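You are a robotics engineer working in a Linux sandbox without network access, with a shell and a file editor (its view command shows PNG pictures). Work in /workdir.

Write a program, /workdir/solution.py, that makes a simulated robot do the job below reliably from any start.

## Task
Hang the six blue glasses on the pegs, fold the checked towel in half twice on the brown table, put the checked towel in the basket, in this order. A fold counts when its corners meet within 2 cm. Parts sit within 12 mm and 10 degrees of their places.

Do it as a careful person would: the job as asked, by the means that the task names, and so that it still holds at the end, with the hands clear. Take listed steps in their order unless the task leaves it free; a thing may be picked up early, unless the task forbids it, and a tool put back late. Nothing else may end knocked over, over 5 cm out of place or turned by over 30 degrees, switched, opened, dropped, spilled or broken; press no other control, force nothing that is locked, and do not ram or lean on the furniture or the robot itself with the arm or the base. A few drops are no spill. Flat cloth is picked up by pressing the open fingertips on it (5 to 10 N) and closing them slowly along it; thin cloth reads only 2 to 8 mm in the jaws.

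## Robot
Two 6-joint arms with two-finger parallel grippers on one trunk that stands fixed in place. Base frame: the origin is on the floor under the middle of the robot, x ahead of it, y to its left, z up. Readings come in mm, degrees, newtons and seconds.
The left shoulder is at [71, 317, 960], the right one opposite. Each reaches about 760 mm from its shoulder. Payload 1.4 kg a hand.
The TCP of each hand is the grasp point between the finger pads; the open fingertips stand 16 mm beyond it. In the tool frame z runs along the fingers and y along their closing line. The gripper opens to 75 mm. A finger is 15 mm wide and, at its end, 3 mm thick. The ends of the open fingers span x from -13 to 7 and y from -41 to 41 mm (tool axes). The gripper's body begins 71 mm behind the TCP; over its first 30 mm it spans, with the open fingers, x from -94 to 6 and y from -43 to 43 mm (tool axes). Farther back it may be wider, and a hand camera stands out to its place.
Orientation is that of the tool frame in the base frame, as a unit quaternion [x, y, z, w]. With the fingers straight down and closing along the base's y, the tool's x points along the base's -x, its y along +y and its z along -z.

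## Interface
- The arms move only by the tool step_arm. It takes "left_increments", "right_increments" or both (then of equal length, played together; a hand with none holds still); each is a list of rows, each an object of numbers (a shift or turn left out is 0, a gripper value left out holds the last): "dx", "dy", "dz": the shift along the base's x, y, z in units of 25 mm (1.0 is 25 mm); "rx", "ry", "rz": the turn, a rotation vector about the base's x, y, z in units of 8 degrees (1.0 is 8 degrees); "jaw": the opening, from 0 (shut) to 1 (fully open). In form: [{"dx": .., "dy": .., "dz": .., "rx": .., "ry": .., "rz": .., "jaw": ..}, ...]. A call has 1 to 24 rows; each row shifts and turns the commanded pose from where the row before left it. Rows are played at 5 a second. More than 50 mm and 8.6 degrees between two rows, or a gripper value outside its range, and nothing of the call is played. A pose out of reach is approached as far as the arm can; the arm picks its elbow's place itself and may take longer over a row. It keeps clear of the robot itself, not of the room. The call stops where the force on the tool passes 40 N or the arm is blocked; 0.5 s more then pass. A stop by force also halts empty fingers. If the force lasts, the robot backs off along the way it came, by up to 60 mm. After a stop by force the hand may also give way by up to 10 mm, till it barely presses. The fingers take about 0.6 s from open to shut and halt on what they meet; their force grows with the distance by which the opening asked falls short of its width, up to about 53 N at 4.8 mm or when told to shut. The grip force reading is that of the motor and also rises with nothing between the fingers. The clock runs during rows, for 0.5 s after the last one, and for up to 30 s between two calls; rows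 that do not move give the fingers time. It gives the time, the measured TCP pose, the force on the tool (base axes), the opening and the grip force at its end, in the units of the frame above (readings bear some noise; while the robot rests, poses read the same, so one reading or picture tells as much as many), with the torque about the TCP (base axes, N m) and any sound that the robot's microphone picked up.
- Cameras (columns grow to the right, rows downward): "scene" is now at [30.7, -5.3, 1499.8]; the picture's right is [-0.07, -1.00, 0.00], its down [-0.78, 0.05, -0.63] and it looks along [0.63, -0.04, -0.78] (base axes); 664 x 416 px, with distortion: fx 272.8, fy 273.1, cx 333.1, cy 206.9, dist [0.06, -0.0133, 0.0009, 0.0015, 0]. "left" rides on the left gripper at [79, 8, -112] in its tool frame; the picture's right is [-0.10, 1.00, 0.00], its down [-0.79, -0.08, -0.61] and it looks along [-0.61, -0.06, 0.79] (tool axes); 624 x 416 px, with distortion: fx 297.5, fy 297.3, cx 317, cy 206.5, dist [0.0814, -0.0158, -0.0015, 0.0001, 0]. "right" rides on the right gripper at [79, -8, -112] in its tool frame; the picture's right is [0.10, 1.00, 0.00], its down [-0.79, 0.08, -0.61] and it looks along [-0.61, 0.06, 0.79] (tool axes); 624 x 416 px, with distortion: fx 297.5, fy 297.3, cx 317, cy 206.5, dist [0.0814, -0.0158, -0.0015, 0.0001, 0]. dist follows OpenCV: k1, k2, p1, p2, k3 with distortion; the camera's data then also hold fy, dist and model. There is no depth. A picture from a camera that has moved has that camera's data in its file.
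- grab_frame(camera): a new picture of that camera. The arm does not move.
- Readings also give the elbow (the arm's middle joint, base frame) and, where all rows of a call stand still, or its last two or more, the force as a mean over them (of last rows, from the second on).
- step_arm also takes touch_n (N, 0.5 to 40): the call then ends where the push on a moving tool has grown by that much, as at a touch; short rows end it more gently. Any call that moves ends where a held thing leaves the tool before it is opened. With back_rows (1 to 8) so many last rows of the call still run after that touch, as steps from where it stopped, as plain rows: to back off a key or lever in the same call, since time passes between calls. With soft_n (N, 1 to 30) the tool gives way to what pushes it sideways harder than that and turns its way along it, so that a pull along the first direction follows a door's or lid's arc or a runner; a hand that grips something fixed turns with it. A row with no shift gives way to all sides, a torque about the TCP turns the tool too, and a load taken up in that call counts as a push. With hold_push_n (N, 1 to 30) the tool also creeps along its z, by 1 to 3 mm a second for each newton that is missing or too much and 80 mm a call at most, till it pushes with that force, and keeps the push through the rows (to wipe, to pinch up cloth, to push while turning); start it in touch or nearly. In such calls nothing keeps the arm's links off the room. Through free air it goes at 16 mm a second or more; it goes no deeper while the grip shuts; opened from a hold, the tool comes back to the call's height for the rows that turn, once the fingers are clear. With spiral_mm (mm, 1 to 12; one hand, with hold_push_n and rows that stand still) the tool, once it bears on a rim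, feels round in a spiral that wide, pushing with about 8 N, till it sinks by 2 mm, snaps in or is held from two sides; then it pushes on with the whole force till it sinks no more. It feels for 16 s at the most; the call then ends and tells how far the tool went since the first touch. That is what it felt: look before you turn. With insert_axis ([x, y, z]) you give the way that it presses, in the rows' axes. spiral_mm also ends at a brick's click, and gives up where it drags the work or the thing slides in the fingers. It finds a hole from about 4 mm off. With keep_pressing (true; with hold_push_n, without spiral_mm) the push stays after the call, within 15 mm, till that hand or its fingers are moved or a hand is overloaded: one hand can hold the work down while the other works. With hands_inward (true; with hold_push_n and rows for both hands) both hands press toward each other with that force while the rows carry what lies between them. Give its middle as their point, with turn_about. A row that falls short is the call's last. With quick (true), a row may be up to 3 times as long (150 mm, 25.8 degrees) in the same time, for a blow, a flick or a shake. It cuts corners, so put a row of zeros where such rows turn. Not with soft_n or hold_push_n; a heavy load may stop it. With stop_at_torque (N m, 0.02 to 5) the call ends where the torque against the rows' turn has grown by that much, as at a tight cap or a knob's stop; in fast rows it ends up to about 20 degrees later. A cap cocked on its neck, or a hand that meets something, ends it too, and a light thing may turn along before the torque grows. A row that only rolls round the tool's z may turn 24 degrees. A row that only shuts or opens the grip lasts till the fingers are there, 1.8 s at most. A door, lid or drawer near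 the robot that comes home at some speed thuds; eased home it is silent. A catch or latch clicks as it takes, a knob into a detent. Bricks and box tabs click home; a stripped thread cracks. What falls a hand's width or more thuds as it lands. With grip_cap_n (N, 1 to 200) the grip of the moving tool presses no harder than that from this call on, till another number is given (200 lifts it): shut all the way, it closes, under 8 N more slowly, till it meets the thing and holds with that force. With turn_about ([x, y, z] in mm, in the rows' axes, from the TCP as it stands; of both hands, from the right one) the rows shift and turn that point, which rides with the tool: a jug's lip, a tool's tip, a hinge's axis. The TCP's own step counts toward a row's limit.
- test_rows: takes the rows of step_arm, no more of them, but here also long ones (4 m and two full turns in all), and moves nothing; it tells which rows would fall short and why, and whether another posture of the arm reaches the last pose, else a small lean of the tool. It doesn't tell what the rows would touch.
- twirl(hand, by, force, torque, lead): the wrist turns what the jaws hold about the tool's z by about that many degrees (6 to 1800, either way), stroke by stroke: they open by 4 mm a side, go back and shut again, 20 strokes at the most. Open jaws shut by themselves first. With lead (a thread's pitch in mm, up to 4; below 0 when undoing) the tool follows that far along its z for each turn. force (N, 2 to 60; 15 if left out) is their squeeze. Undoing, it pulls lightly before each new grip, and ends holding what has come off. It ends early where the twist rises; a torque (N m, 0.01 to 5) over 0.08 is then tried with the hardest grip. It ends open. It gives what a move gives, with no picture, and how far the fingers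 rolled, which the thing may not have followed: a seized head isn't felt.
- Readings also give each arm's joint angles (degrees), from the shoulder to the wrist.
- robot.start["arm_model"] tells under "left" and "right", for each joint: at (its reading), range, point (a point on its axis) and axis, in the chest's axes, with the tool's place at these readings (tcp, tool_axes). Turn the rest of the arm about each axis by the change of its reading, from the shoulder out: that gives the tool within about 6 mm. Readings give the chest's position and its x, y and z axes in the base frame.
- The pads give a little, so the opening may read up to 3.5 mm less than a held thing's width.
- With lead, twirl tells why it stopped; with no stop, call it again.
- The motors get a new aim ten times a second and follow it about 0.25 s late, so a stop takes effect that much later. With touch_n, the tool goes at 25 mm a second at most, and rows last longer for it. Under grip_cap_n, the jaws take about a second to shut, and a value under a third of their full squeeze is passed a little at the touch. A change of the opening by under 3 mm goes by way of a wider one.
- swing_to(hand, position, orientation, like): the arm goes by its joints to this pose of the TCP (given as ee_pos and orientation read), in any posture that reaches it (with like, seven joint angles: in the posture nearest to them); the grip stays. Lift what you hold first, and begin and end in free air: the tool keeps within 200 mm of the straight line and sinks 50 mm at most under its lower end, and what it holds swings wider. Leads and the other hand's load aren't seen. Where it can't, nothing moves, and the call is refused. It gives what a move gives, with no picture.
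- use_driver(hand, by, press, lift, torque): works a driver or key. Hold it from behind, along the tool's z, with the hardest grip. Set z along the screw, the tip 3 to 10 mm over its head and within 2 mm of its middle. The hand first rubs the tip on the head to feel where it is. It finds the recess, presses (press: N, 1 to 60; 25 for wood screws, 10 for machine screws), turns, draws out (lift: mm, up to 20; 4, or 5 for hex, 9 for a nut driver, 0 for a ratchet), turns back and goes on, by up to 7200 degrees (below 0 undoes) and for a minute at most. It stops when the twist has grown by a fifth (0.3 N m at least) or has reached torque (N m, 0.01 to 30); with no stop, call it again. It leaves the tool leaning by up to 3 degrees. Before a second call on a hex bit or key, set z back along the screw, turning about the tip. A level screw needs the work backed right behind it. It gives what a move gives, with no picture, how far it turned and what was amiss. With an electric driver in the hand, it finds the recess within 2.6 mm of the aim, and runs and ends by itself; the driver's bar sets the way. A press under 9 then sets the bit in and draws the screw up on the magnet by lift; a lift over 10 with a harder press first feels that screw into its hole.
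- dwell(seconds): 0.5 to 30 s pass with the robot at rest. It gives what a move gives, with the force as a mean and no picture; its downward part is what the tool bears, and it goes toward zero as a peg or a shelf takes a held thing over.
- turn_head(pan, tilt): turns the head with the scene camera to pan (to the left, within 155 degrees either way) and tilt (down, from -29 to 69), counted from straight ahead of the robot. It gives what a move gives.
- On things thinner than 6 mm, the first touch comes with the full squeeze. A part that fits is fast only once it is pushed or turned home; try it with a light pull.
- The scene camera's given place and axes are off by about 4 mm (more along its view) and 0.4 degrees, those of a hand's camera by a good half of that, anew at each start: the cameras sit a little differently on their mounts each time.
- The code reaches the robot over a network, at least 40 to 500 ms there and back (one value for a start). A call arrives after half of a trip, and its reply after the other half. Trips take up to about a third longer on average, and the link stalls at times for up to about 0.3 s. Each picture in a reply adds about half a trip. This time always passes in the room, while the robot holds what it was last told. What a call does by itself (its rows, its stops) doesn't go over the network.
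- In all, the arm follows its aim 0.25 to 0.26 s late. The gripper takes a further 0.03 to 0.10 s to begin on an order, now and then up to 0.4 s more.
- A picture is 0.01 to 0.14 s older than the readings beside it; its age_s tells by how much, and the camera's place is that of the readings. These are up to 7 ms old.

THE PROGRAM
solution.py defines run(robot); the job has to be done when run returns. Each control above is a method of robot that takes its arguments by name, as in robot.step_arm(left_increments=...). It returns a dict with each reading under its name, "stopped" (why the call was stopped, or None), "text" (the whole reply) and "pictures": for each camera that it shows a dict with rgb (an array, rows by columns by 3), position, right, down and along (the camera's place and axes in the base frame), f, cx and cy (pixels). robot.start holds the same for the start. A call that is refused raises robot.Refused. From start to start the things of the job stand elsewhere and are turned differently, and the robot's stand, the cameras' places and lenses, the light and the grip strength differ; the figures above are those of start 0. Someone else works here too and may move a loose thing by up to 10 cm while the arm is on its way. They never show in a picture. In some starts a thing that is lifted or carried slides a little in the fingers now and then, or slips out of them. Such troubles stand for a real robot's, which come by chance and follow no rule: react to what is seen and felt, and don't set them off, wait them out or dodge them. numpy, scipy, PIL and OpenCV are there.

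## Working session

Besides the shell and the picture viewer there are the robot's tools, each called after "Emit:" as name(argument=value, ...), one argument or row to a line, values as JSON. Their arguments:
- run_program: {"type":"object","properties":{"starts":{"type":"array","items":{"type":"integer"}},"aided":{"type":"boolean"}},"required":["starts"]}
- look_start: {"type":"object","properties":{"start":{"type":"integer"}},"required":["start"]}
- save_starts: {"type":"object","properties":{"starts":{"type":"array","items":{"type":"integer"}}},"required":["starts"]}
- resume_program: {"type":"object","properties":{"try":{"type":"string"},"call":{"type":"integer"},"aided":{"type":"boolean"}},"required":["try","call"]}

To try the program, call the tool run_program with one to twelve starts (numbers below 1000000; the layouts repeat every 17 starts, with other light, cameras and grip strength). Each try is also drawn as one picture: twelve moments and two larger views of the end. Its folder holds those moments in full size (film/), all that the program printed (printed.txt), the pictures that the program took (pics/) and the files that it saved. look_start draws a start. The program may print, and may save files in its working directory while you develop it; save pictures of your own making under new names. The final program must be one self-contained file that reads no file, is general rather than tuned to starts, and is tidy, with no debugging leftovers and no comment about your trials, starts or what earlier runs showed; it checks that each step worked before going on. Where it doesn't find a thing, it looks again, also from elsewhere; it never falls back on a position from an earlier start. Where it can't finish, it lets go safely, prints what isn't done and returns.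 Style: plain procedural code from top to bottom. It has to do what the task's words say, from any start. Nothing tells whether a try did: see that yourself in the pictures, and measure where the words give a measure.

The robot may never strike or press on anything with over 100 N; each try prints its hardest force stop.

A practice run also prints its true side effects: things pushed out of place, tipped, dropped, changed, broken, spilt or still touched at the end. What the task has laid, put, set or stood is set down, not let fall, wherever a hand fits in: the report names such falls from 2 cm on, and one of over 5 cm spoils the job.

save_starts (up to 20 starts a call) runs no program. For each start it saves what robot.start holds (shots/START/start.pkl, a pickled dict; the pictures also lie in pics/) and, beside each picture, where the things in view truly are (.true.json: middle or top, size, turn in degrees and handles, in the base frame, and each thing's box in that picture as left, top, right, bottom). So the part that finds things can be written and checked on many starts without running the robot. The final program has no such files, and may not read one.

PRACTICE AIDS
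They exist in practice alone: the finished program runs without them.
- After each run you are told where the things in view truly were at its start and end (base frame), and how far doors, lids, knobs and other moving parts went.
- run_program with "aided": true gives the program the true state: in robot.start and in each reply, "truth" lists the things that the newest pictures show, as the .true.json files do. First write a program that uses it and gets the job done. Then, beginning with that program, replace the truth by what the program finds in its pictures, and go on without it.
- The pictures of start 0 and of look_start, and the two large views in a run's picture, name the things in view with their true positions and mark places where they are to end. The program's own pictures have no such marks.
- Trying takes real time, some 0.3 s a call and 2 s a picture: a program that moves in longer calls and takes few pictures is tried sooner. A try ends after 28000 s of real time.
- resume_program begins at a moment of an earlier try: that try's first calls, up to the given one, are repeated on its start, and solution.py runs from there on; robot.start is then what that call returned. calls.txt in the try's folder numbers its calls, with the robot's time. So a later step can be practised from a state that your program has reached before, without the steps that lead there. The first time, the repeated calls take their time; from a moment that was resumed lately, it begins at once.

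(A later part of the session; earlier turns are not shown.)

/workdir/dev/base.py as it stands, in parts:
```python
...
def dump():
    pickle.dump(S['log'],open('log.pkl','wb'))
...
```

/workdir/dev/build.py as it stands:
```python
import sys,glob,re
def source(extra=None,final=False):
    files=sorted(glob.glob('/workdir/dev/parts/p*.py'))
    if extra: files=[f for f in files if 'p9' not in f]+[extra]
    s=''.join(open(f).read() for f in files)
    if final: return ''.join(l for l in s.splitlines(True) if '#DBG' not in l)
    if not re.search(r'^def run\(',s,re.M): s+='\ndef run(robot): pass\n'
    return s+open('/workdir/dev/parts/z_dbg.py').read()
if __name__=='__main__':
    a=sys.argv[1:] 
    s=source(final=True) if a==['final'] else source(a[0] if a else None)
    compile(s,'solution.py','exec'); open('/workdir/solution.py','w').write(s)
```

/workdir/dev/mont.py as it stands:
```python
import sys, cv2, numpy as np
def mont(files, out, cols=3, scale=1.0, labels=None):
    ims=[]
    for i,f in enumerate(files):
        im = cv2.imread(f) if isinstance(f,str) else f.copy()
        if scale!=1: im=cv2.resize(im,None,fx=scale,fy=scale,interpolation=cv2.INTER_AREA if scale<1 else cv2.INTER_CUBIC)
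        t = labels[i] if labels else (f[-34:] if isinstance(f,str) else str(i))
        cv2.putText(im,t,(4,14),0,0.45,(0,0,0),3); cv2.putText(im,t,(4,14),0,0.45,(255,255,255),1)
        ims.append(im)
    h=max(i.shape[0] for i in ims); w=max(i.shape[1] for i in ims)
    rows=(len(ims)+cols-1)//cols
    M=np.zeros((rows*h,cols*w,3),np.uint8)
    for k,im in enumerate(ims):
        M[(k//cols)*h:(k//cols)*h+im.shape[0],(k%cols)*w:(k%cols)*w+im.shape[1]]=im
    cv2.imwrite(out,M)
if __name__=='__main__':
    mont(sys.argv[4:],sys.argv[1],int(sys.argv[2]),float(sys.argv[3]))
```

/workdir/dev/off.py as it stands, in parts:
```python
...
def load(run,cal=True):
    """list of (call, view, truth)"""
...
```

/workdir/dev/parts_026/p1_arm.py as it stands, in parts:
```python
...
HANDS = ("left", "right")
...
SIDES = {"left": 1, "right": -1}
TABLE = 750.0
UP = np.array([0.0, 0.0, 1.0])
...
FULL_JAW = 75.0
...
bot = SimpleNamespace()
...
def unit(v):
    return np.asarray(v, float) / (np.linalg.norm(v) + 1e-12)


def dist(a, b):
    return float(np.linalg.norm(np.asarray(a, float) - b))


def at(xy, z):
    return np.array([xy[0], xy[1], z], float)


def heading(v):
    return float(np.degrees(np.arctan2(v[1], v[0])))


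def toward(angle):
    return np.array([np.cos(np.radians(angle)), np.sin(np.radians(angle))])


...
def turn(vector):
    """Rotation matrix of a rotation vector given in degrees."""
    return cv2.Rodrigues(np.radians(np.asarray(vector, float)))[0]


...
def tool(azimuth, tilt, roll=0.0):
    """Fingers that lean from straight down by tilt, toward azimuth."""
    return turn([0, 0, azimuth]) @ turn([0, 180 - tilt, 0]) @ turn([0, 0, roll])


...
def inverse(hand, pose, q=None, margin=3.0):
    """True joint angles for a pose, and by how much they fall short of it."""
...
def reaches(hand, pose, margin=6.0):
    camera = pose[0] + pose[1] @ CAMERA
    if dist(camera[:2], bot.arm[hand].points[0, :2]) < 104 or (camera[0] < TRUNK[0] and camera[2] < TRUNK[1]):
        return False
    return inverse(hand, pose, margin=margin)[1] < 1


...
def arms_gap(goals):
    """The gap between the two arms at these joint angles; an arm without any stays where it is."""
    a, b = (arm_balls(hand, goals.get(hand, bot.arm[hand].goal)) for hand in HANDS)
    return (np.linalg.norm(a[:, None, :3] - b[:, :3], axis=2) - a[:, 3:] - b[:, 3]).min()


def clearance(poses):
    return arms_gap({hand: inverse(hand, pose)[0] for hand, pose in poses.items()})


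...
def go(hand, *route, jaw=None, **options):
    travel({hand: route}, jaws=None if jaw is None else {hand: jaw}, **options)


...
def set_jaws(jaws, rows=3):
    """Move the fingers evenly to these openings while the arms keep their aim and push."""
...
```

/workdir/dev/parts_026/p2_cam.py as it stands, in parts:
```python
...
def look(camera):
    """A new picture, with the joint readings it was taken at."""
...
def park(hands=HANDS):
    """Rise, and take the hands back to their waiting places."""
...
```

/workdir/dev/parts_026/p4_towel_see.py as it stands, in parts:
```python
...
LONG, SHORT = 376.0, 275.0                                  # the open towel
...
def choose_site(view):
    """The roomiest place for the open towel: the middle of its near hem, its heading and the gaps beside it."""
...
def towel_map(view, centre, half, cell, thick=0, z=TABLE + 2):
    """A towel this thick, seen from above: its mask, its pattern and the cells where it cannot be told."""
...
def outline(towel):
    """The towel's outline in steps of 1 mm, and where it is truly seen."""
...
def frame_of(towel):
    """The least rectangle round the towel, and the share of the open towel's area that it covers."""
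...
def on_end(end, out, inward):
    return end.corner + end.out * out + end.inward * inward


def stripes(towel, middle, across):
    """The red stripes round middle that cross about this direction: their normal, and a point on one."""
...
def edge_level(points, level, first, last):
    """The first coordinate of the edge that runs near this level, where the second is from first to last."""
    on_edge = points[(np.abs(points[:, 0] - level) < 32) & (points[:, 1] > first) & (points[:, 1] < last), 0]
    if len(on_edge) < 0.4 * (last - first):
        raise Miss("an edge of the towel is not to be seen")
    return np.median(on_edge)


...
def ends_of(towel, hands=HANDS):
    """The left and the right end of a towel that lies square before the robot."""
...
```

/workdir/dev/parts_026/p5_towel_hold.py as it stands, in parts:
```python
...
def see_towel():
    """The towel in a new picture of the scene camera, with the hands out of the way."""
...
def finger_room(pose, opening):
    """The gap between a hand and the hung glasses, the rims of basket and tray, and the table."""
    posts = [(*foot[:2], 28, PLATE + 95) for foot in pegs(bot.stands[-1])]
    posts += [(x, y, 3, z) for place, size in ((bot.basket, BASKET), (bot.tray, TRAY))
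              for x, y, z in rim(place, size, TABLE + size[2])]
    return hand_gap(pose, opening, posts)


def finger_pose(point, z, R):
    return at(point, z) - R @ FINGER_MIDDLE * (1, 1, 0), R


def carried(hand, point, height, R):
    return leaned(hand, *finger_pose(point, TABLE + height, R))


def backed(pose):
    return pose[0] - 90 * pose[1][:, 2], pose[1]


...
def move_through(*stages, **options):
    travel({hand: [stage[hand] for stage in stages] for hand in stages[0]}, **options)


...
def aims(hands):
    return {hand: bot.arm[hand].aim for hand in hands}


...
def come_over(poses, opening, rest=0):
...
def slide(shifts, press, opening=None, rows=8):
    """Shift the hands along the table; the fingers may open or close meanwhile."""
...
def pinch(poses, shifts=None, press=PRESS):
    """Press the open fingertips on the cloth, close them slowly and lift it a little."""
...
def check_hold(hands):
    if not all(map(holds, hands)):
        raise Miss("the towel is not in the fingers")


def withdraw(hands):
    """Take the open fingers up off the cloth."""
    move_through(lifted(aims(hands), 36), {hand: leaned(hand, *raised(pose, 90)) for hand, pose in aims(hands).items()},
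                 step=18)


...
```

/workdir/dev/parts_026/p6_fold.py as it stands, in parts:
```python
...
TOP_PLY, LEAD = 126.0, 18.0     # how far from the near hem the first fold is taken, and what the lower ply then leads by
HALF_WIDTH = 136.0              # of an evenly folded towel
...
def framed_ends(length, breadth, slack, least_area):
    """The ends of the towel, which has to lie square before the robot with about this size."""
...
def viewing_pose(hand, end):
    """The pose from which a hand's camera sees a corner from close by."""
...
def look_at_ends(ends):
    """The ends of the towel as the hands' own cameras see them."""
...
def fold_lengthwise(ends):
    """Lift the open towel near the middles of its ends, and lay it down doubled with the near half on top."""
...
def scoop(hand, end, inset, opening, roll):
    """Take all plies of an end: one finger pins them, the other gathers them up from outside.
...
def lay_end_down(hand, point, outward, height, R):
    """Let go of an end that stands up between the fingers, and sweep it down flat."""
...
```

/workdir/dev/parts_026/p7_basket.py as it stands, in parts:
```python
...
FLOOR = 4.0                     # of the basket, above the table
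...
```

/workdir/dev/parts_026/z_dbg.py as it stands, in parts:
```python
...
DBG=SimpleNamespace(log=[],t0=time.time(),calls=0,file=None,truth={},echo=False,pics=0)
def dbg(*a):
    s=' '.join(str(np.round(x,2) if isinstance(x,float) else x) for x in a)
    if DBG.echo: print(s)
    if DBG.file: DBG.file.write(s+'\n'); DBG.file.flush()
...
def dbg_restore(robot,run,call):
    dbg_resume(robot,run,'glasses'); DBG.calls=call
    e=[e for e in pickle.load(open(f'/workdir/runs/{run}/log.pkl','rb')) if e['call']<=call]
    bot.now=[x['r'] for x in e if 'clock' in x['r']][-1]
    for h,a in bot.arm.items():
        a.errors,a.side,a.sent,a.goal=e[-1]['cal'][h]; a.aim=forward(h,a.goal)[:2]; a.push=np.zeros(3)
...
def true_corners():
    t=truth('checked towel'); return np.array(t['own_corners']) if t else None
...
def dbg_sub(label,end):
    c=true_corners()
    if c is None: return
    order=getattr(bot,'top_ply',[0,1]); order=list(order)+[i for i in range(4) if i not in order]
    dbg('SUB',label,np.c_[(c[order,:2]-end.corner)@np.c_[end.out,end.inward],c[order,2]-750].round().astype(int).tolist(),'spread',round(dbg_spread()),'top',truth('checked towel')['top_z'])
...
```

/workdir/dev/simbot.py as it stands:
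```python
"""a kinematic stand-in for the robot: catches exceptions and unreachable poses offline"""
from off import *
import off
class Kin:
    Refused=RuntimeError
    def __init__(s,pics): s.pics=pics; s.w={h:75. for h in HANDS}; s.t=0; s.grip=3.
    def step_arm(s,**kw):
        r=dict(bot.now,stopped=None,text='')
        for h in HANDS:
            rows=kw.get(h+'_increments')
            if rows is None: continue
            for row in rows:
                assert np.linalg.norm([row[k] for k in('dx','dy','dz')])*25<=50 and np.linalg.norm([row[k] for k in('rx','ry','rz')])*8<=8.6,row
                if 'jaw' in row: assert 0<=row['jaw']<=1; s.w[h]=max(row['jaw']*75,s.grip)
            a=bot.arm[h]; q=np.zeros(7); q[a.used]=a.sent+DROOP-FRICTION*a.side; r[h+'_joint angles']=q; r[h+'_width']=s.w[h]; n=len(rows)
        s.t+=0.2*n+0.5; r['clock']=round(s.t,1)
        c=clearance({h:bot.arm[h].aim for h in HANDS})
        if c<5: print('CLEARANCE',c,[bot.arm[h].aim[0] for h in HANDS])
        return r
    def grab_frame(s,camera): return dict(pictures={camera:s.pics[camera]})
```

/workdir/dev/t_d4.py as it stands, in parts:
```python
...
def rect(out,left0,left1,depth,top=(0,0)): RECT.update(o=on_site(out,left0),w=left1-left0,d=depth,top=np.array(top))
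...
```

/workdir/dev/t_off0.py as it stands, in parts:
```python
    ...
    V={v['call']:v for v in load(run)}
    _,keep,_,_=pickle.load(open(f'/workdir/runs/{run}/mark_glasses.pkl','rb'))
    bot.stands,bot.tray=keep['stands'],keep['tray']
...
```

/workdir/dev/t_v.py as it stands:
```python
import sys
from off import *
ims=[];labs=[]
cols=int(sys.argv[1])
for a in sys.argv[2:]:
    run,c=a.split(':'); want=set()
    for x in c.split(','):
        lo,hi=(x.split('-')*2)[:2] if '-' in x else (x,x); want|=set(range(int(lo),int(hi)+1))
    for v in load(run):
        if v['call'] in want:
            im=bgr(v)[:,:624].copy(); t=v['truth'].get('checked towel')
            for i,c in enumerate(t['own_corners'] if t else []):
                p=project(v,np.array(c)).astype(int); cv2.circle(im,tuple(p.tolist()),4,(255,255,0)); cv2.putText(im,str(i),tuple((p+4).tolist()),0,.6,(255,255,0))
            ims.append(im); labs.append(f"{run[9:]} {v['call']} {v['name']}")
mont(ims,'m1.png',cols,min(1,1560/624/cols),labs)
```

View /workdir/dev/m1.png

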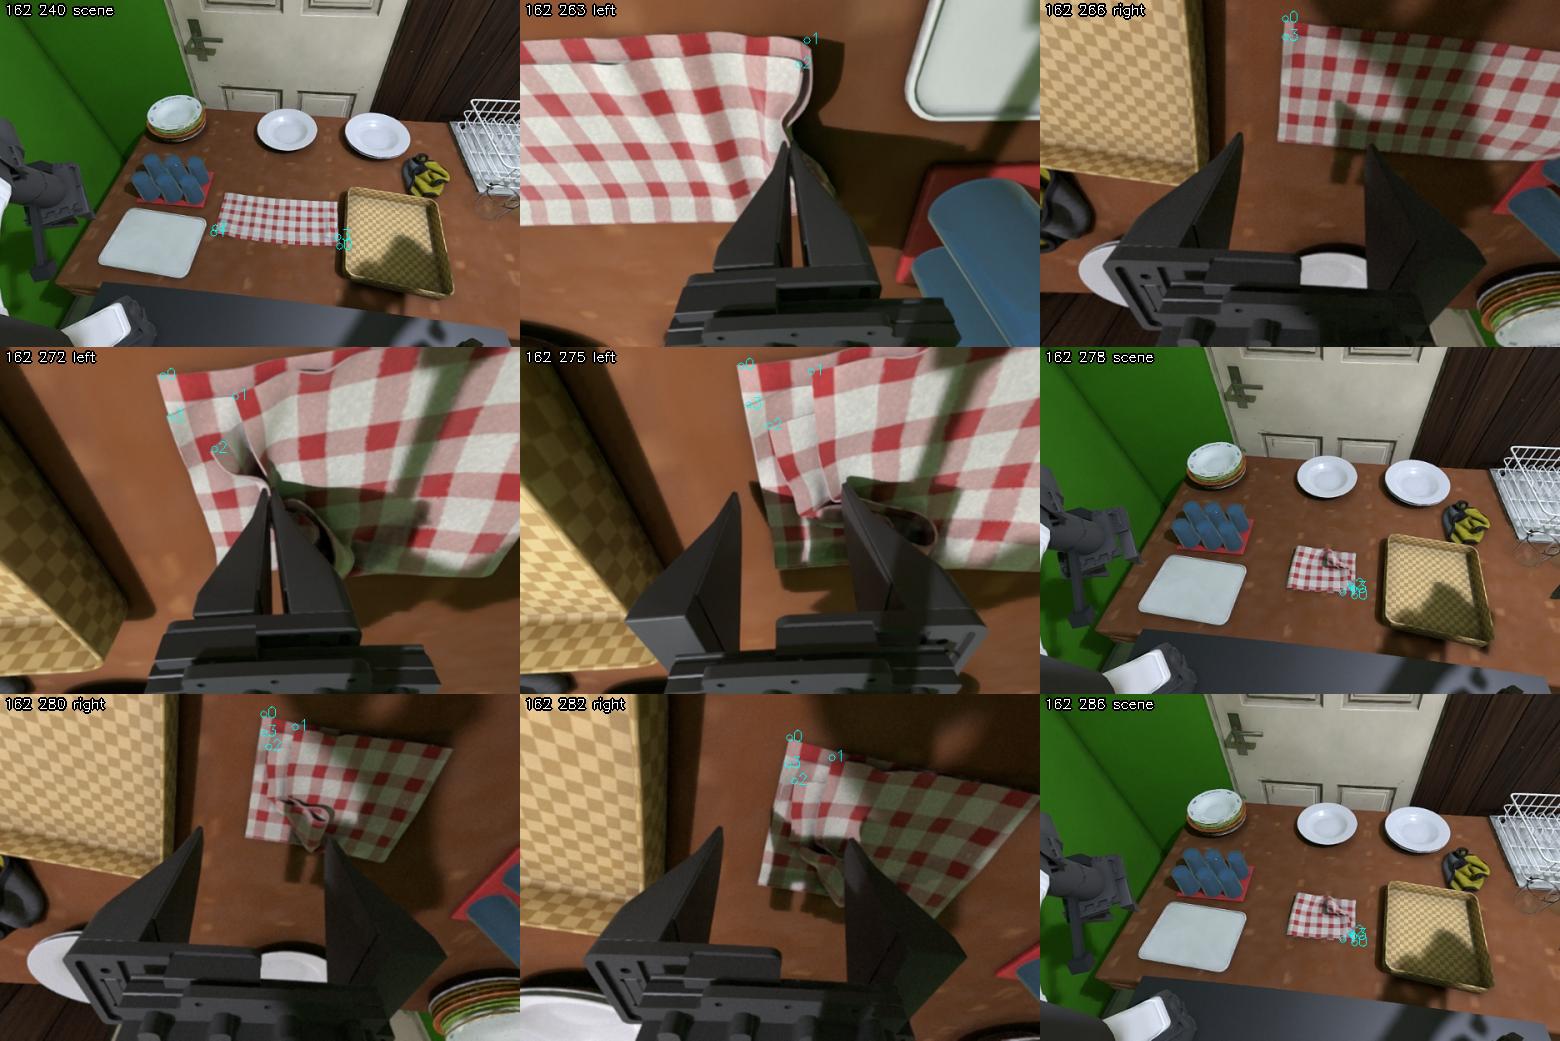

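```bash
cd /workdir/dev; cat t_d4.py | head -60; cat > t_g1.py <<'E'
from off import *
V=load('026_start162'); DBG.echo=False
k=pickle.load(open('/workdir/runs/026_start162/mark_glasses.pkl','rb'))[1]
for h in HANDS: print(h,bot.arm[h].range, bot.arm[h].points.round())
for x0,y0 in ((345,0),(345,50),(385,70),(345,-30)):
  for far,near in (('left','right'),('right','left')):
    res=[]
    P={near:np.array([x0+20,y0]),far:np.array([x0+120,y0])}
    W={}
    for h in HANDS:
        W[h]=[]
        for az in (60,75,90,105,120):
            for t in (0,15,25,35,42):
                pose=finger_pose(P[h],TABLE,tool(-SIDES[h]*az,t))
                if reaches(h,pose): W[h].append((az,t,inverse(h,pose)[0]))
    for a in W[near]:
        for b in W[far]: res.append((round(arms_gap({near:a[2],far:b[2]})),a[:2],b[:2]))
    res.sort(reverse=True); print(x0,y0,'far',far,res[:4],[r for r in res if r[1][0]==90 and r[2][0]==90][:3])
E
python3 t_g1.py
```

```text
# dry run with a synthetic towel
import sys
LS=[int(x) for x in sys.argv[2:]]; WHAT=sys.argv[1]
import build
exec(open('simbot.py').read().replace('from off import *','exec(open("off.py").read())'))
dbg_call=lambda t:None
Kin.swing_to=lambda s,**kw:(print('SWING'),bot.now)[1]
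RECT={}
def rect(out,left0,left1,depth,top=(0,0)): RECT.update(o=on_site(out,left0),w=left1-left0,d=depth,top=np.array(top))
def fake_map(view,centre,half,cell,thick=0,z=0):
    grid=plan_grid(centre,half,cell); ab=(grid-RECT['o'])@np.c_[bot.site.out,bot.site.left]
    mask=(ab[...,0]>0)&(ab[...,0]<RECT['d'])&(ab[...,1]>0)&(ab[...,1]<RECT['w'])
    return SimpleNamespace(grid=grid,cell=cell,mask=mask,unknown=np.zeros_like(mask),dye=np.cos(2*np.pi*(ab-RECT['top'])/CHECK).sum(2))
real=dict(globals())
def walk():
    global towel_map,lay_out,hanging_length,pinch_middle
    t=see_towel(); lens=iter(LENS)
    def lo(length,span,axes):
        global towel_map
        real['lay_out'](length,span,axes); towel_map=fake_map
        far=(bot.arm['left'].aim[0][:2]-bot.site.hem)@bot.site.out
        w=min(span/2+17,160); m=(sum(a[0][:2] for a in aims(HANDS).values())/2-bot.site.hem)@bot.site.left; rect(0,m-w,m+w,far+25)
    lay_out=lo; hanging_length=lambda s,a:next(lens); pinch_middle=lambda t,p,c:p.at
    spread(t,0)
def folds():
    global towel_map,look_at_ends
    towel_map=fake_map; see=real['see_towel']; rect(0,-188,188,275)
    e=flatten_corners(framed_ends(LONG+5,SHORT+15,30,0.8))
    rub({h:x.corner+unit(x.out+x.inward)*18 for h,x in e.items()},{h:unit(x.out+x.inward)*30 for h,x in e.items()},{h:-unit(x.out+x.inward)*42 for h,x in e.items()})
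    fold_lengthwise(e); rect(35,-188,188,145,(18,0))
    global rub_
    def r2(*a): real['rub'](*a); rect(35,-188,188,136)
    globals()['rub']=r2
    e=true_up(framed_ends(LONG+5,HALF_WIDTH+15,40,0.4))
    def la(ends):
        if len(ends)==1 and bot.folds==1: l=(ends['right'].corner-bot.site.hem)@bot.site.left; rect(35,l,l+340,136); RECT['l']=l
        return real['look_at_ends'](ends)
    look_at_ends=la
    fold_across(e); l=RECT['l']
    for how in ('open','spine'):
        DBG.force['basket']=how; rect(35,l,l+195,145); put_in_basket(check_pad()); park()
seen=set(); LAY=pickle.load(open('lay.pkl','rb'))
for d in sorted(glob.glob('/workdir/runs/01[0-4]_start*'),reverse=True):
    run=os.path.basename(d); L=int(run[9:])%17
    if L in seen or not os.path.exists(d+'/mark_glasses.pkl') or (LS and L not in LS): continue
    seen.add(L); globals().update({k:real[k] for k in('towel_map','lay_out','hanging_length','pinch_middle','rub','look_at_ends','look')})
    c=pickle.load(open(d+'/mark_glasses.pkl','rb'))[0]; print('== layout',L,run)
    dbg=lambda *a:print('  ',*[np.round(x,1) if isinstance(x,float) else x for x in a]) if a[0] in('SHORT','NEAR','pull','scoop','PUSH TRAY','held moves','NOROOM','OFFSETS','lift: span','NEXT','chosen','TRY') else None
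    V=[v for v in load(run) if v['call']>=c]; sc=[v for v in V if v['name']=='scene'][0]
    dbg_restore(Kin({}),run,c); DBG.truth={}; DBG.memo={}; look=lambda c:dict(sc,name='scene'); t=time.time()
    bot.folds=bot.set_back=0; bot.dice=np.random.default_rng(L); bot.tray=LAY[L]['tray']; LENS=[250,350,250,300,250]
    try: park(); make_room(); globals()[WHAT]()
    except Miss as m:
        import traceback; print('MISS',m,[f.name for f in traceback.extract_tb(m.__traceback__)])
    print('cpu %.1f robot %.0f'%(time.time()-t,bot.robot.t))
left [[-148.  -88.    2.  -88.    2. -118.]
 [ 173.  118.  175.   88.  178.  118.]] [[  60.  300.  919.]
 [  70.  317.  960.]
 [  74.  322. 1224.]
 [ 208.  536. 1221.]
 [ 229.  569. 1147.]
 [ 207.  536. 1112.]]
right [[-148.  -88.    2.  -88.    2. -118.]
 [ 173.  118.  175.   88.  178.  118.]] [[  60. -300.  919.]
 [  80. -300.  960.]
 [  97. -300. 1223.]
 [ 349. -298. 1220.]
 [ 388. -297. 1146.]
 [ 349. -298. 1111.]]
345 0 far left [(61, (60, 42), (120, 42)), (51, (75, 42), (120, 42)), (50, (60, 42), (105, 42)), (49, (60, 42), (120, 35))] [(19, (90, 42), (90, 42)), (8, (90, 42), (90, 35)), (8, (90, 35), (90, 42))]
345 0 far right [(61, (60, 42), (120, 42)), (51, (75, 42), (120, 42)), (50, (60, 42), (105, 42)), (49, (60, 42), (120, 35))] [(19, (90, 42), (90, 42)), (8, (90, 42), (90, 35)), (8, (90, 35), (90, 42))]
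345 50 far left [(61, (60, 42), (120, 42)), (51, (75, 42), (120, 42)), (51, (60, 42), (105, 42)), (49, (60, 42), (120, 35))] [(19, (90, 42), (90, 42)), (8, (90, 42), (90, 35)), (8, (90, 35), (90, 42))]
345 50 far right [(50, (60, 42), (105, 42)), (41, (75, 42), (105, 42)), (39, (60, 42), (105, 35)), (39, (60, 42), (90, 42))] [(19, (90, 42), (90, 42)), (8, (90, 42), (90, 35)), (8, (90, 35), (90, 42))]
385 70 far left [(50, (60, 42), (105, 42)), (49, (60, 42), (120, 35)), (41, (75, 42), (105, 42)), (39, (60, 42), (105, 35))] [(19, (90, 42), (90, 42)), (8, (90, 42), (90, 35)), (8, (90, 35), (90, 42))]
385 70 far right [(39, (60, 42), (90, 42)), (30, (75, 42), (90, 42)), (29, (60, 42), (90, 35)), (26, (60, 42), (75, 42))] [(19, (90, 42), (90, 42)), (8, (90, 42), (90, 35)), (8, (90, 35), (90, 42))]
345 -30 far left [(61, (60, 42), (120, 42)), (50, (75, 42), (120, 42)), (50, (60, 42), (105, 42)), (49, (60, 42), (120, 35))] [(19, (90, 42), (90, 42)), (8, (90, 42), (90, 35)), (8, (90, 35), (90, 42))]
345 -30 far right [(61, (60, 42), (120, 42)), (51, (75, 42), (120, 42)), (51, (60, 42), (105, 42)), (49, (60, 42), (120, 35))] [(19, (90, 42), (90, 42)), (8, (90, 42), (90, 35)), (8, (90, 35), (90, 42))]
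```

```bash
cd /workdir/runs; grep -nE "^\s+\[22[5-9]\]|^\s+\[23[0-9]\]|^\s+\[240\]|FLAT|site|^basket|^tray" 026_start162/log.txt | cut -c1-170 | sed -n '/FLAT/,$p' | head -30; grep -E "^(site|basket|tray|scene: stand)" 026_start162/log.txt | tail -4 | cut -c1-200;  grep -B8 "^FLAT" 026_start162/log.txt | cut -c1-200; sed -n 225,232p 026_start162/calls.txt | cut -c1-200; cat ../dev/simbot.py
```

```text
326:FLAT 0 365.58 []
327:   [228] t=400.7 real=997   l:[449.8 233.6 840.2] off[-2.5 -0.4  0.2] rot[-0.5  0.1  1.6] held[ 0.3  1.3  0.7 -0.9 -0.3 -2.3] F[0.4, -0.2, 1.0] w44.1/0.1 r:[ 439.2 -1
328:   [229] t=402.7 real=1000   l:[452.4 232.5 764.4] off[ 0.1 -1.4 -1.6] rot[-0.6 -0.1 -0.4] held[ 0.2  1.1  0.6 -0.4 -0.3 -0.4] F[0.1, 0.7, 0.8] w44.1/0.1 r:[ 442.9 -1
329:   [230] t=404.0 real=1002   l:[451.2 232.9 750. ] off[-1.1 -1.1  0. ] rot[-0.5  0.1 -0.4] held[ 0.2  1.3  0.6 -0.8 -0.3 -0.4] F[0.7, 0.7, 2.6] w44.1/0.0 r:[ 441.9 -1
330:   [231] t=405.2 real=1005   l:[450.9 232.3 749.5] off[-1.4 -1.6 -0.5] rot[-0.7  0.1 -0.5] held[ 0.2  3.2  1.4 -1.2 -2.  -0.3] F[1.1, -0.4, 10.1] w44.1/0.0 r:[ 443.  
331:   [232] t=407.9 real=1013   l:[448.3 232.3 749.3] off[-4.  -1.6 -0.7] rot[-0.6  0.6 -0.5] held[ 0.1  3.2  1.2 -1.5 -2.  -0.2] F[-1.0, 0.1, 11.7] w5.5/6.8 r:[ 439.1 -
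332:   [233] t=409.9 real=1021   l:[451.6 231.7 771.4] off[-0.7 -2.3 -2.6] rot[-0.4  0.8 -0.5] held[ 0.1 -1.7 -0.3  0.3 -0.2 -0.2] F[-0.5, 0.4, -1.0] w2.0/55.1 r:[ 439.6 
334:   [234] t=412.4 real=1028   l:[443.8 234.5 917.3] off[-1.7 -2.5  0.3] rot[-0.5  0.3  0.2] held[-0.1 -0.9 -0.9  0.7 -0.2  0.5] F[-1.3, 0.2, -0.7] w2.0/55.3 r:[ 443.2 
335:   [235] t=418.0 real=1047   l:[274.7 232.3 886.4] off[-3.3 -4.7 -0.6] rot[-1.3  0.2  0.3] held[-0.2 -0.4  0.6 -0.7  0.4  0.1] F[2.5, -0.7, 0.3] w2.0/54.9 r:[ 278.5 -
336:   [236] t=422.9 real=1064   l:[474.1 231.9 762.8] off[-3.9 -5.1  0.8] rot[-0.9  0.6 -0.7] held[-0.6  1.4 -1.4 -0.3  0.2 -0.5] F[-3.7, 0.1, 0.8] w2.0/55.1 r:[ 474.7 -
337:   [237] t=424.6 real=1069   l:[475.6 232.6 762.8] off[-2.4 -4.4  0.8] rot[-0.8  0.3 -0.6] held[-0.5  1.4 -1.4  0.   0.1 -0.5] F[-3.2, 0.9, 0.4] w29.9/0.1 r:[ 475.2 -
338:   [238] t=426.6 real=1073   l:[479.3 234.4 849.7] off[ 1.3 -2.6 -2.3] rot[-1.   0.1 -0.4] held[-0.1 -1.3 -0.8  1.2  0.2 -0.3] F[0.5, -0.1, -1.7] w29.9/0.1 r:[ 477.2 
339:   [239] t=431.7 real=1078   l:[248.  427.9 999. ] off[-2.  -2.1 -1. ] rot[-0.2 -0.  -0.2] held[-0.2 -0.4 -0.2  0.9 -0.5  1. ] F[0.8, -0.1, -0.8] w29.9/0.0 r:[ 250.3 
340:   [240] look scene [[345, -132, 751], [346, 241, 759], [366, 241, 753], [370, -127, 757]] 0.54 765.0
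341:tray [311.9 407.4  -4.5] 0.85
342:basket [ 384.1 -273.6   -5. ] 0.81
343:site 191.0 [308.  62.] 0 [20.7 10.2]
410:tray [311.9 407.8  -4.6] 0.85
411:basket [ 384.1 -273.5   -5. ] 0.81
412:site 191.0 [308.  62.] 0 [21.  10.3]
426:tray [312.1 407.5  -4.4] 0.85
427:basket [ 385.4 -273.7   -5.5] 0.81
428:site 191.0 [308.  62.] 0 [21.   8.8]
451:tray [312.1 407.4  -4.4] 0.85
452:basket [ 384.5 -273.8   -5. ] 0.81
453:site 191.0 [308.  62.] 0 [21.   9.7]
635:tray [312.1 407.4  -4.6] 0.85
636:basket [ 384.4 -273.7   -5. ] 0.81
637:site 191.0 [308.  62.] 0 [20.6  9.9]
647:tray [312.1 407.4  -4.4] 0.85
site 191.0 [308.  62.] 0 [20.8  8.5]
tray [312.  407.7  -4.6] 0.85
basket [ 389.2 -267.8   -6.1] 0.81
site 191.0 [308.  66.] 0 [16.8  6.1]
basket [ 386.  -273.9   -5.7] 0.81
site 191.0 [308.  62.] 0 [20.9  8.8]
SCORE state0 t 392.5 xy 398 xyz 398 rel [[129, -138, 1], [83, 157, 11], [-105, 174, 1], [-107, -193, 1]] open 0.81 top 782.0
frame 369.0 259.5 area 0.84 filled 0.91 -0.0
   [225] t=396.1 real=988   l:[364.  236.1 921.8] off[-1.2 -0.9  1.8] rot[-0.5  0.2  0.2] held[ 0.3  1.1 -0.8  0.5 -0.3 -0.5] F[-3.2, 0.8, -0.8] w75.1/0.2 r:[ 353.  -108.3  919.4] off[-2.5  1.1 -0.6] 
   [226] look left [[560, -66, 751], [514, 229, 761], [326, 246, 751], [324, -121, 751]] 0.81 782.0
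   [227] look right [[560, -66, 751], [514, 229, 761], [326, 246, 751], [324, -121, 751]] 0.81 782.0
ENDS {'left': np.float64(1.0), 'right': np.float64(5.5)} {'left': [[-2, 2]], 'right': [[7, -4]]}
FLAT 0 365.58 []
225 396.1 s step_arm
226 396.3 s grab_frame
227 396.7 s grab_frame
228 400.7 s step_arm
229 402.7 s step_arm
230 404.0 s step_arm
231 405.2 s step_arm
232 407.9 s step_arm
"""a kinematic stand-in for the robot: catches exceptions and unreachable poses offline"""
from off import *
import off
class Kin:
    Refused=RuntimeError
    def __init__(s,pics): s.pics=pics; s.w={h:75. for h in HANDS}; s.t=0; s.grip=3.
    def step_arm(s,**kw):
        r=dict(bot.now,stopped=None,text='')
        for h in HANDS:
            rows=kw.get(h+'_increments')
            if rows is None: continue
            for row in rows:
                assert np.linalg.norm([row[k] for k in('dx','dy','dz')])*25<=50 and np.linalg.norm([row[k] for k in('rx','ry','rz')])*8<=8.6,row
                if 'jaw' in row: assert 0<=row['jaw']<=1; s.w[h]=max(row['jaw']*75,s.grip)
            a=bot.arm[h]; q=np.zeros(7); q[a.used]=a.sent+DROOP-FRICTION*a.side; r[h+'_joint angles']=q; r[h+'_width']=s.w[h]; n=len(rows)
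        s.t+=0.2*n+0.5; r['clock']=round(s.t,1)
        c=clearance({h:bot.arm[h].aim for h in HANDS})
        if c<5: print('CLEARANCE',c,[bot.arm[h].aim[0] for h in HANDS])
        return r
    def grab_frame(s,camera): return dict(pictures={camera:s.pics[camera]})
```

```bash
cd /workdir/dev; cat > e17lib.py <<'E'

def resume_at(run,call,folds):
    dbg_restore(bot_robot[0],run,call); bot.folds=folds; bot.set_back=0; bot.dice=np.random.default_rng(0); bot.edge=191.
    if os.path.exists(f'/workdir/runs/{run}/state.pkl'): vars(bot).update(pickle.load(open(f'/workdir/runs/{run}/state.pkl','rb')))
import os, shutil
bot_robot=[None]
def keep_state(run):
    pickle.dump({k:getattr(bot,k) for k in ('margins','top_ply','tray') if hasattr(bot,k)},open('state.pkl','wb'))
    shutil.copy(f'/workdir/runs/{run}/mark_glasses.pkl','mark_glasses.pkl')

def fold_middle(ends, opening=36, outside=8, tilt=40, az=(105, 80), way=-1, roll=3, press=9., run_up=45, lead=0):
    out = unit(sum(e.out for e in ends.values())); left = np.array([-out[1], out[0]])
    hem = sum(e.corner for e in ends.values()) / 2
    half = dist(*(e.corner for e in ends.values())) / 2
    breadth = np.mean([edge_level(e.line, 140, 40, 110) for e in ends.values()])
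    hem = hem + left * lead
    frame = SimpleNamespace(corner=hem, out=out, inward=left)
    levels, inwards = {'left': breadth, 'right': 0.0}, {'left': -1, 'right': 1}
    axes = {h: tool(heading(out) - SIDES[h] * a, tilt) for h, a in zip(HANDS, az)}
    closing = {h: unit(R[:2, 1]) * np.sign(R[:2, 1] @ out) * inwards[h] for h, R in axes.items()}
    def pins(): return {h: hem + out * (levels[h] + inwards[h] * (opening - outside)) for h in HANDS}
    def poses(): return {h: finger_pose(pin - closing[h] * opening / 2, TABLE, turn(np.cross(at(closing[h], 0), UP) * roll) @ axes[h]) for h, pin in pins().items()}
    dbg('G', hem, breadth, half, 'gap', clearance(poses()), [finger_room(p, opening) for p in poses().values()], [finger_room(backed(p), opening) for p in poses().values()])
    dbg_sub('before', frame)
    come_over(poses(), opening, rest=2)
    for h in HANDS:
        t = towel_map(look(h), hem, 220, 1.0, 0, z=TABLE + 4)
        line, seen = outline(t)
        try:
            level = edge_level((line[seen] - hem) @ np.c_[out, left], levels[h], -25, 25)
            n, mark = stripes(t, hem + out * breadth / 2, left)
            dbg('level', h, levels[h], level, 'stripe', (mark - hem - out * breadth / 2) @ n)
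            levels[h] = level
        except Miss as m: dbg('no level', h, m)
    pinch(poses(), {h: closing[h] * (opening / 2 + 3) for h in HANDS}, press)
    dbg_sub('scooped', frame); look('left'); look('right')
    start = aims(HANDS)
    def stage(aside, height):
        return {h: (at(p[:2] + left * aside * way - out * inwards[h] * 2, TABLE + height), R) for h, (p, R) in start.items()}
    move_through(stage(0, half * 0.6), stage(0, half + 25), step=16, rest=2)
    dbg_sub('hangs', frame); look('scene'); look('right')
    travel_ = half + run_up
    last = next(x for x in range(90, -60, -10) if all(finger_room(p, opening) > 8 for p in stage(x, 14).values()))
    dbg('last', last, [reaches(h, p) for h, p in stage(last - travel_, half + 15).items()])
    move_through(stage(last - travel_, half + 15), step=16, rest=3)
    check_hold(HANDS)
    move_through(stage(last - travel_ * 0.5, half * 0.58), stage(last - 20, 36), stage(last, 14), step=14, rest=2)
    dbg_sub('down', frame); look('scene')
    set_jaws({h: 12 for h in HANDS}, rows=2)
    slide({h: -closing[h] * opening / 2 for h in HANDS}, 0, opening + 12, rows=5)
    dbg_sub('opened', frame)
    withdraw(HANDS)
    dbg_sub('FOLD2', frame)
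    bot.folds = 2

def basket_by_spine(ends, opening=52., roll=5, height=78):
    end = look_at_ends({"right": ends["right"]})["right"]
    breadth = edge_level(end.line, 140, 40, 110)
    R, flap = scoop("right", end, breadth / 2, opening, roll)
    start, tail = on_end(end, breadth / 2, flap), LONG / 2 - flap
    check_hold(["right"])
    way, out = toward(bot.basket[2] - 90), toward(bot.basket[2])
    R = turn([0, 0, heading(out) - heading(end.out)]) @ R
    wall = bot.basket[:2] - way * 126
    wall = wall + out * np.clip((start - wall) @ out, -35, 35)
    first = start - end.inward * np.clip((wall - start) @ way - 30, 0, 25)
    go("right", carried("right", first, height, R), step=12)
    dbg_sub('raised', end)
    go("right", *[carried("right", wall + way * along, h, R) for along, h in ((0, height), (90, height - 10), (tail + 25, 45))], step=14, rest=1)
    dbg_sub("over", end); look("scene")
    DBG.force['lay'] = (44, 0)
    lay_end_down("right", wall + way * (tail + 45), way, FLOOR + 18, R)

def corner_looks():
    c = true_corners(); frame = frame_of(see_towel()); dbg('frame', frame.long, frame.short, frame.filled)
    side = np.sign((c[:, :2].mean(0) - frame.middle) @ frame.along); h = 'left' if side > 0 and frame.middle[1] > -120 else 'right'
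    end = SimpleNamespace(corner=frame.middle+side*frame.along*frame.long/2-frame.across*frame.short/2,out=frame.across,inward=-side*frame.along)
    move_through({h: viewing_pose(h, end)}, step=44, rest=2, jaws={h: FULL_JAW}); look(h)
E
cat > e17run.py <<'E'

def run(robot):
    global TOP_PLY
    bot_robot[0]=robot; resume_at('026_start162',227,0); TOP_PLY=133.
    fold_lengthwise(look_at_ends(framed_ends(LONG + 5, SHORT + 15, 30, 0.8))); keep_state('026_start162')
    ends=look_at_ends(framed_ends(LONG + 5, HALF_WIDTH + 15, 40, 0.4)); dbg('STRIP AT',DBG.calls)
    fold_middle(ends)
    corner_looks()
    basket_by_spine(ends_of(see_towel()))
    corner_looks()
E
cat e17lib.py e17run.py > e17.py; cat > t_g2.py <<'E'
import sys
sys.argv=['x','none','99']
exec(open('t_d4.py').read().split('seen=set()')[0]); exec(open('e17lib.py').read())
run='026_start162'; V=load(run); sc=[v for v in V if v['call']==240][0]
bot_robot[0]=Kin({}); resume_at(run,240,1); DBG.truth={}; look=lambda c:dict(sc,name='scene')
park(); towel_map=fake_map; choose_site(look(0)); rect(35,-188,188,140)
fold_middle(look_at_ends(framed_ends(LONG + 5, HALF_WIDTH + 15, 40, 0.4)))
rect(35,-60,130,140); basket_by_spine(ends_of(see_towel())); print(bot.robot.t)
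E
python3 t_g2.py 2>&1 | tail -30; python3 build.py e17.py
```

```text
tray [312.1 407.3  -4.4] 0.85
basket [ 384.1 -273.6   -5. ] 0.81
site 191.0 [308.  62.] 0 [20.8 10.2]
tray [312.  407.3  -4.5] 0.85
basket [ 384.1 -273.6   -5. ] 0.81
site 191.0 [308.  62.] 0 [20.7 10.2]
SCORE state1 t 431.7
frame 373.5 138.0 area 0.51 filled 1.01 -0.0
ENDS {'left': np.float64(0.9), 'right': np.float64(0.8)} 
G [344.   62.2] 138.0 187.25 gap 42.58 [np.float64(18.763262236478113), np.float64(18.763262236478113)] [np.float64(26.030179551314113), np.float64(44.77920134041182)]
level left 138.0 138.0 stripe -10.75
level right 0.0 0.0 stripe -10.75
PINCH {'left': 3.0, 'right': 3.0}
last 90 [False, True]
SHORT left [454.1 209.8 952.2] 6.92
SHORT left [454.1 -22.5 764. ] 5.31
tray [311.9 407.3  -4.5] 0.85
basket [ 384.1 -273.6   -5. ] 0.81
site 191.0 [308.  62.] 0 [20.7 10.2]
SCORE state2 t 38.5
ENDS {'right': np.float64(0.8)} 
scoop right az 0.0 tilt 5.0 
PINCH {'right': 3.0}
VARIANT lay (44, 0)
67.0
```

```bash
cd /workdir/dev; sed -i 's/az=(105, 80)/az=(92, 70)/' e17lib.py; python3 t_g2.py 2>&1 | grep -E "^(G|last|SHORT|NEAR|CLEAR)"; cat e17lib.py e17run.py > e17.py; python3 build.py e17.py
```

```text
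G [344.   62.2] 138.0 187.25 gap 40.46 [np.float64(18.763262236478113), np.float64(18.763262236478113)] [np.float64(17.860836369255964), np.float64(45.063367056767305)]
last 90 [False, True]
```

Emit:
resume_program(
  try="026_start162",
  call=227,
  aided=true,
)

```text
start 162: the program ran to its end; ended at 535 s after 73 calls; force stops 0; side effects: none; picture: runs/027_start162/film.png
truly, at the start (base frame, mm): 
truly, at the end (base frame, mm): blue glass middle [461.0, 482.0, 805.0], turned -108.0 degrees; blue glass middle [462.0, 407.0, 805.0], turned -95.0 degrees; blue glass middle [464.0, 335.0, 805.0], turned -60.0 degrees; blue glass middle [534.0, 478.0, 805.0], turned -113.0 degrees; blue glass middle [536.0, 410.0, 805.0], turned -80.0 degrees; blue glass middle [537.0, 337.0, 805.0], turned -12.0 degrees; checked towel middle [400.0, -264.0, 764.0], its own corners [[390.0, -164.0, 756.0], [430.0, -151.0, 804.0], [329.0, -191.0, 755.0], [347.0, -192.0, 755.0]], 28% lying open; brown table top [546.0, -193.0, 750.0], turned -90.0 degrees; towel basket top [380.0, -275.0, 754.0], turned -95.0 degrees; basket middle [380.0, -275.0, 775.0], turned -95.0 degrees; draining tray middle [308.0, 407.0, 755.0], turned -94.0 degrees; glass stand middle [500.0, 410.0, 787.0], turned -90.0 degrees; microfibre cloth middle [627.0, -421.0, 767.0], its own corners [[519.0, -388.0, 756.0], [626.0, -423.0, 753.0], [676.0, -463.0, 753.0], [629.0, -425.0, 791.0]], 31% lying open
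```

```bash
cd /workdir/runs; d=$(ls -dt 0*/ | head -1); echo $d; grep -vE "^\s+\[[0-9]+\] t=|^(tray|basket|site)" $d/log.txt | sed 's/array//g; s/np.float64//g' | cut -c1-200
```

```text
027_start162/
   [229] look scene [[560, -66, 751], [514, 229, 761], [326, 246, 751], [324, -121, 751]] 0.81 782.0
SCORE state0 t 399.9 xy 398 xyz 398 rel [[129, -138, 1], [83, 157, 11], [-105, 174, 1], [-107, -193, 1]] open 0.81 top 782.0
frame 369.0 258.0 area 0.84 filled 0.91 -0.0
   [231] look left [[560, -66, 751], [514, 229, 761], [326, 246, 751], [324, -121, 751]] 0.81 782.0
   [232] look right [[560, -66, 751], [514, 229, 761], [326, 246, 751], [324, -121, 751]] 0.81 782.0
ENDS {'left': (0.9), 'right': (6.2)} {'left': [[-2, 2]], 'right': [[7, -4]]}
PINCH {'left': 2.0, 'right': 2.0}
   [246] look scene [[358, -129, 751], [356, 246, 755], [367, 254, 751], [352, -117, 756]] 0.51 767.0
SCORE state1 t 441.6 xy 383 xyz 383 rel [[0, -193, 1], [-2, 182, 5], [9, 190, 1], [-6, -181, 6]] open 0.51 top 767.0
frame 382.58 146.4 area 0.5 filled 0.92 -0.54
   [248] look left [[358, -129, 751], [356, 246, 755], [367, 254, 751], [352, -117, 756]] 0.51 767.0
   [249] look right [[358, -129, 751], [356, 246, 755], [367, 254, 751], [352, -117, 756]] 0.51 767.0
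ENDS {'left': (7.0), 'right': (5.7)} {'left': [[-3, 10], [7, 1]], 'right': [[4, -1], [-2, 11]]}
STRIP AT 249
G [356.7  63.9] 133.72 192.24 gap 37.23 [(18.763262236478113), (18.763262236478113)] [(23.749057765655728), (45.053784603270756)]
SUB before [[-1, -181, 6], [6, 190, 1], [6, -193, 1], [-5, 182, 5]] spread 383 top 767.0
   [251] look left [[358, -129, 751], [356, 246, 755], [367, 254, 751], [352, -117, 756]] 0.51 767.0
level left 133.72 133.54 stripe 9.77
   [252] look right [[358, -129, 751], [356, 246, 755], [367, 254, 751], [352, -117, 756]] 0.51 767.0
level right 0.0 -2.2 stripe 13.81
PINCH {'left': 2.3, 'right': 2.0}
SUB scooped [[1, -175, 7], [-9, 172, 5], [9, -190, 1], [-7, 179, 4]] spread 369 top 785.0
   [258] look left [[361, -126, 751], [354, 243, 754], [352, 236, 755], [354, -111, 757]] 0.47 785.0
   [259] look right [[361, -126, 751], [354, 243, 754], [352, 236, 755], [354, -111, 757]] 0.47 785.0
SUB hangs [[24, -58, 51], [39, -2, 46], [71, -51, 16], [110, 42, 12]] spread 132 top 975.0
   [261] look scene [[426, 15, 766], [471, 102, 762], [393, 61, 796], [378, 7, 802]] 0.14 975.0
   [262] look right [[424, 16, 766], [481, 108, 762], [393, 59, 797], [376, 7, 802]] 0.16 975.0
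last 20 [False, False]
SHORT left [466.2 283.4 957.2] 6.99
SHORT right [386.7 275.1 957.2] 13.92
SHORT left [460.8  46.2 764. ] 5.21
SHORT right [381.4  37.9 764. ] 10.71
SUB down [[44, 122, 1], [26, 138, 1], [71, 132, 1], [136, 172, 1]] spread 116 top 785.0
   [266] look scene [[431, 194, 751], [497, 233, 751], [386, 201, 751], [403, 185, 751]] 0.26 785.0
SUB opened [[44, 122, 1], [26, 139, 1], [71, 133, 1], [136, 172, 1]] spread 115 top 792.0
SUB FOLD2 [[44, 122, 1], [26, 139, 1], [71, 133, 1], [136, 172, 1]] spread 115 top 793.0
   [271] look scene [[431, 195, 751], [497, 233, 751], [386, 202, 751], [403, 185, 751]] 0.27 793.0
SCORE state2 t 486.8 xy 115 xyz 115 rel [[2, -9, 1], [68, 29, 1], [-43, -2, 1], [-26, -19, 1]] open 0.27 top 793.0
frame 205.5 177.0 0.73
   [273] look left [[431, 195, 751], [497, 233, 751], [386, 202, 751], [403, 185, 751]] 0.27 793.0
   [275] look scene [[431, 195, 751], [497, 233, 751], [386, 202, 751], [403, 185, 751]] 0.27 793.0
SCORE state2 t 493.3 xy 115 xyz 115 rel [[2, -9, 1], [68, 29, 1], [-43, -2, 1], [-26, -19, 1]] open 0.27 top 793.0
   [277] look right [[431, 195, 751], [497, 233, 751], [386, 202, 751], [403, 185, 751]] 0.27 793.0
ENDS {'right': (7.8)} {'right': []}
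scoop right az -7.0 tilt 10.0 {'right': []}
PINCH {'right': 2.3}
SUB scooped [[28, 153, 1], [9, 169, 1], [55, 166, 1], [117, 217, 1]] spread 116 top 800.0
   [285] look right [[431, 195, 751], [497, 238, 751], [386, 203, 751], [403, 185, 751]] 0.25 800.0
SUB raised [[26, 135, 1], [6, 147, 1], [51, 148, 1], [114, 203, 1]] spread 120 top 853.0
SUB over [[1, -214, 5], [-17, -215, 5], [42, -181, 6], [78, -166, 59]] spread 105 top 827.0
   [289] look scene [[391, -150, 756], [428, -140, 809], [330, -178, 755], [348, -178, 755]] 0.24 827.0
VARIANT lay (44, 0)
SUB down [[-69, 142, 5], [-87, 142, 5], [-28, 174, 7], [10, 190, 54]] spread 109 top 807.0
   [292] look right [[390, -164, 757], [430, -151, 804], [329, -191, 755], [347, -192, 755]] 0.26 807.0
SUB opened [[-69, 142, 5], [-87, 142, 5], [-28, 174, 7], [10, 190, 54]] spread 109 top 804.0
   [295] look right [[390, -164, 756], [430, -151, 804], [329, -191, 755], [347, -192, 755]] 0.28 804.0
SUB swept [[-69, 142, 5], [-87, 142, 5], [-28, 174, 6], [10, 190, 54]] spread 109 top 804.0
SUB left [[-69, 142, 5], [-87, 142, 5], [-28, 174, 6], [10, 190, 54]] spread 109 top 804.0
   [298] look scene [[390, -164, 756], [430, -151, 804], [329, -191, 755], [347, -192, 755]] 0.28 804.0
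SCORE state2 t 530.6 xy 109 xyz 119 rel [[16, 10, 6], [56, 23, 54], [-45, -17, 5], [-27, -18, 5]] open 0.28 top 804.0
frame 232.09 165.82 0.73
   [300] look right [[390, -164, 756], [430, -151, 804], [329, -191, 755], [347, -192, 755]] 0.28 804.0
END real 497.47
```

```bash
cd /workdir/dev; python3 t_v.py 3 027_start162:246,251,258,259,261,262,266,271,273 >/dev/null
```

```text
(no output)
```

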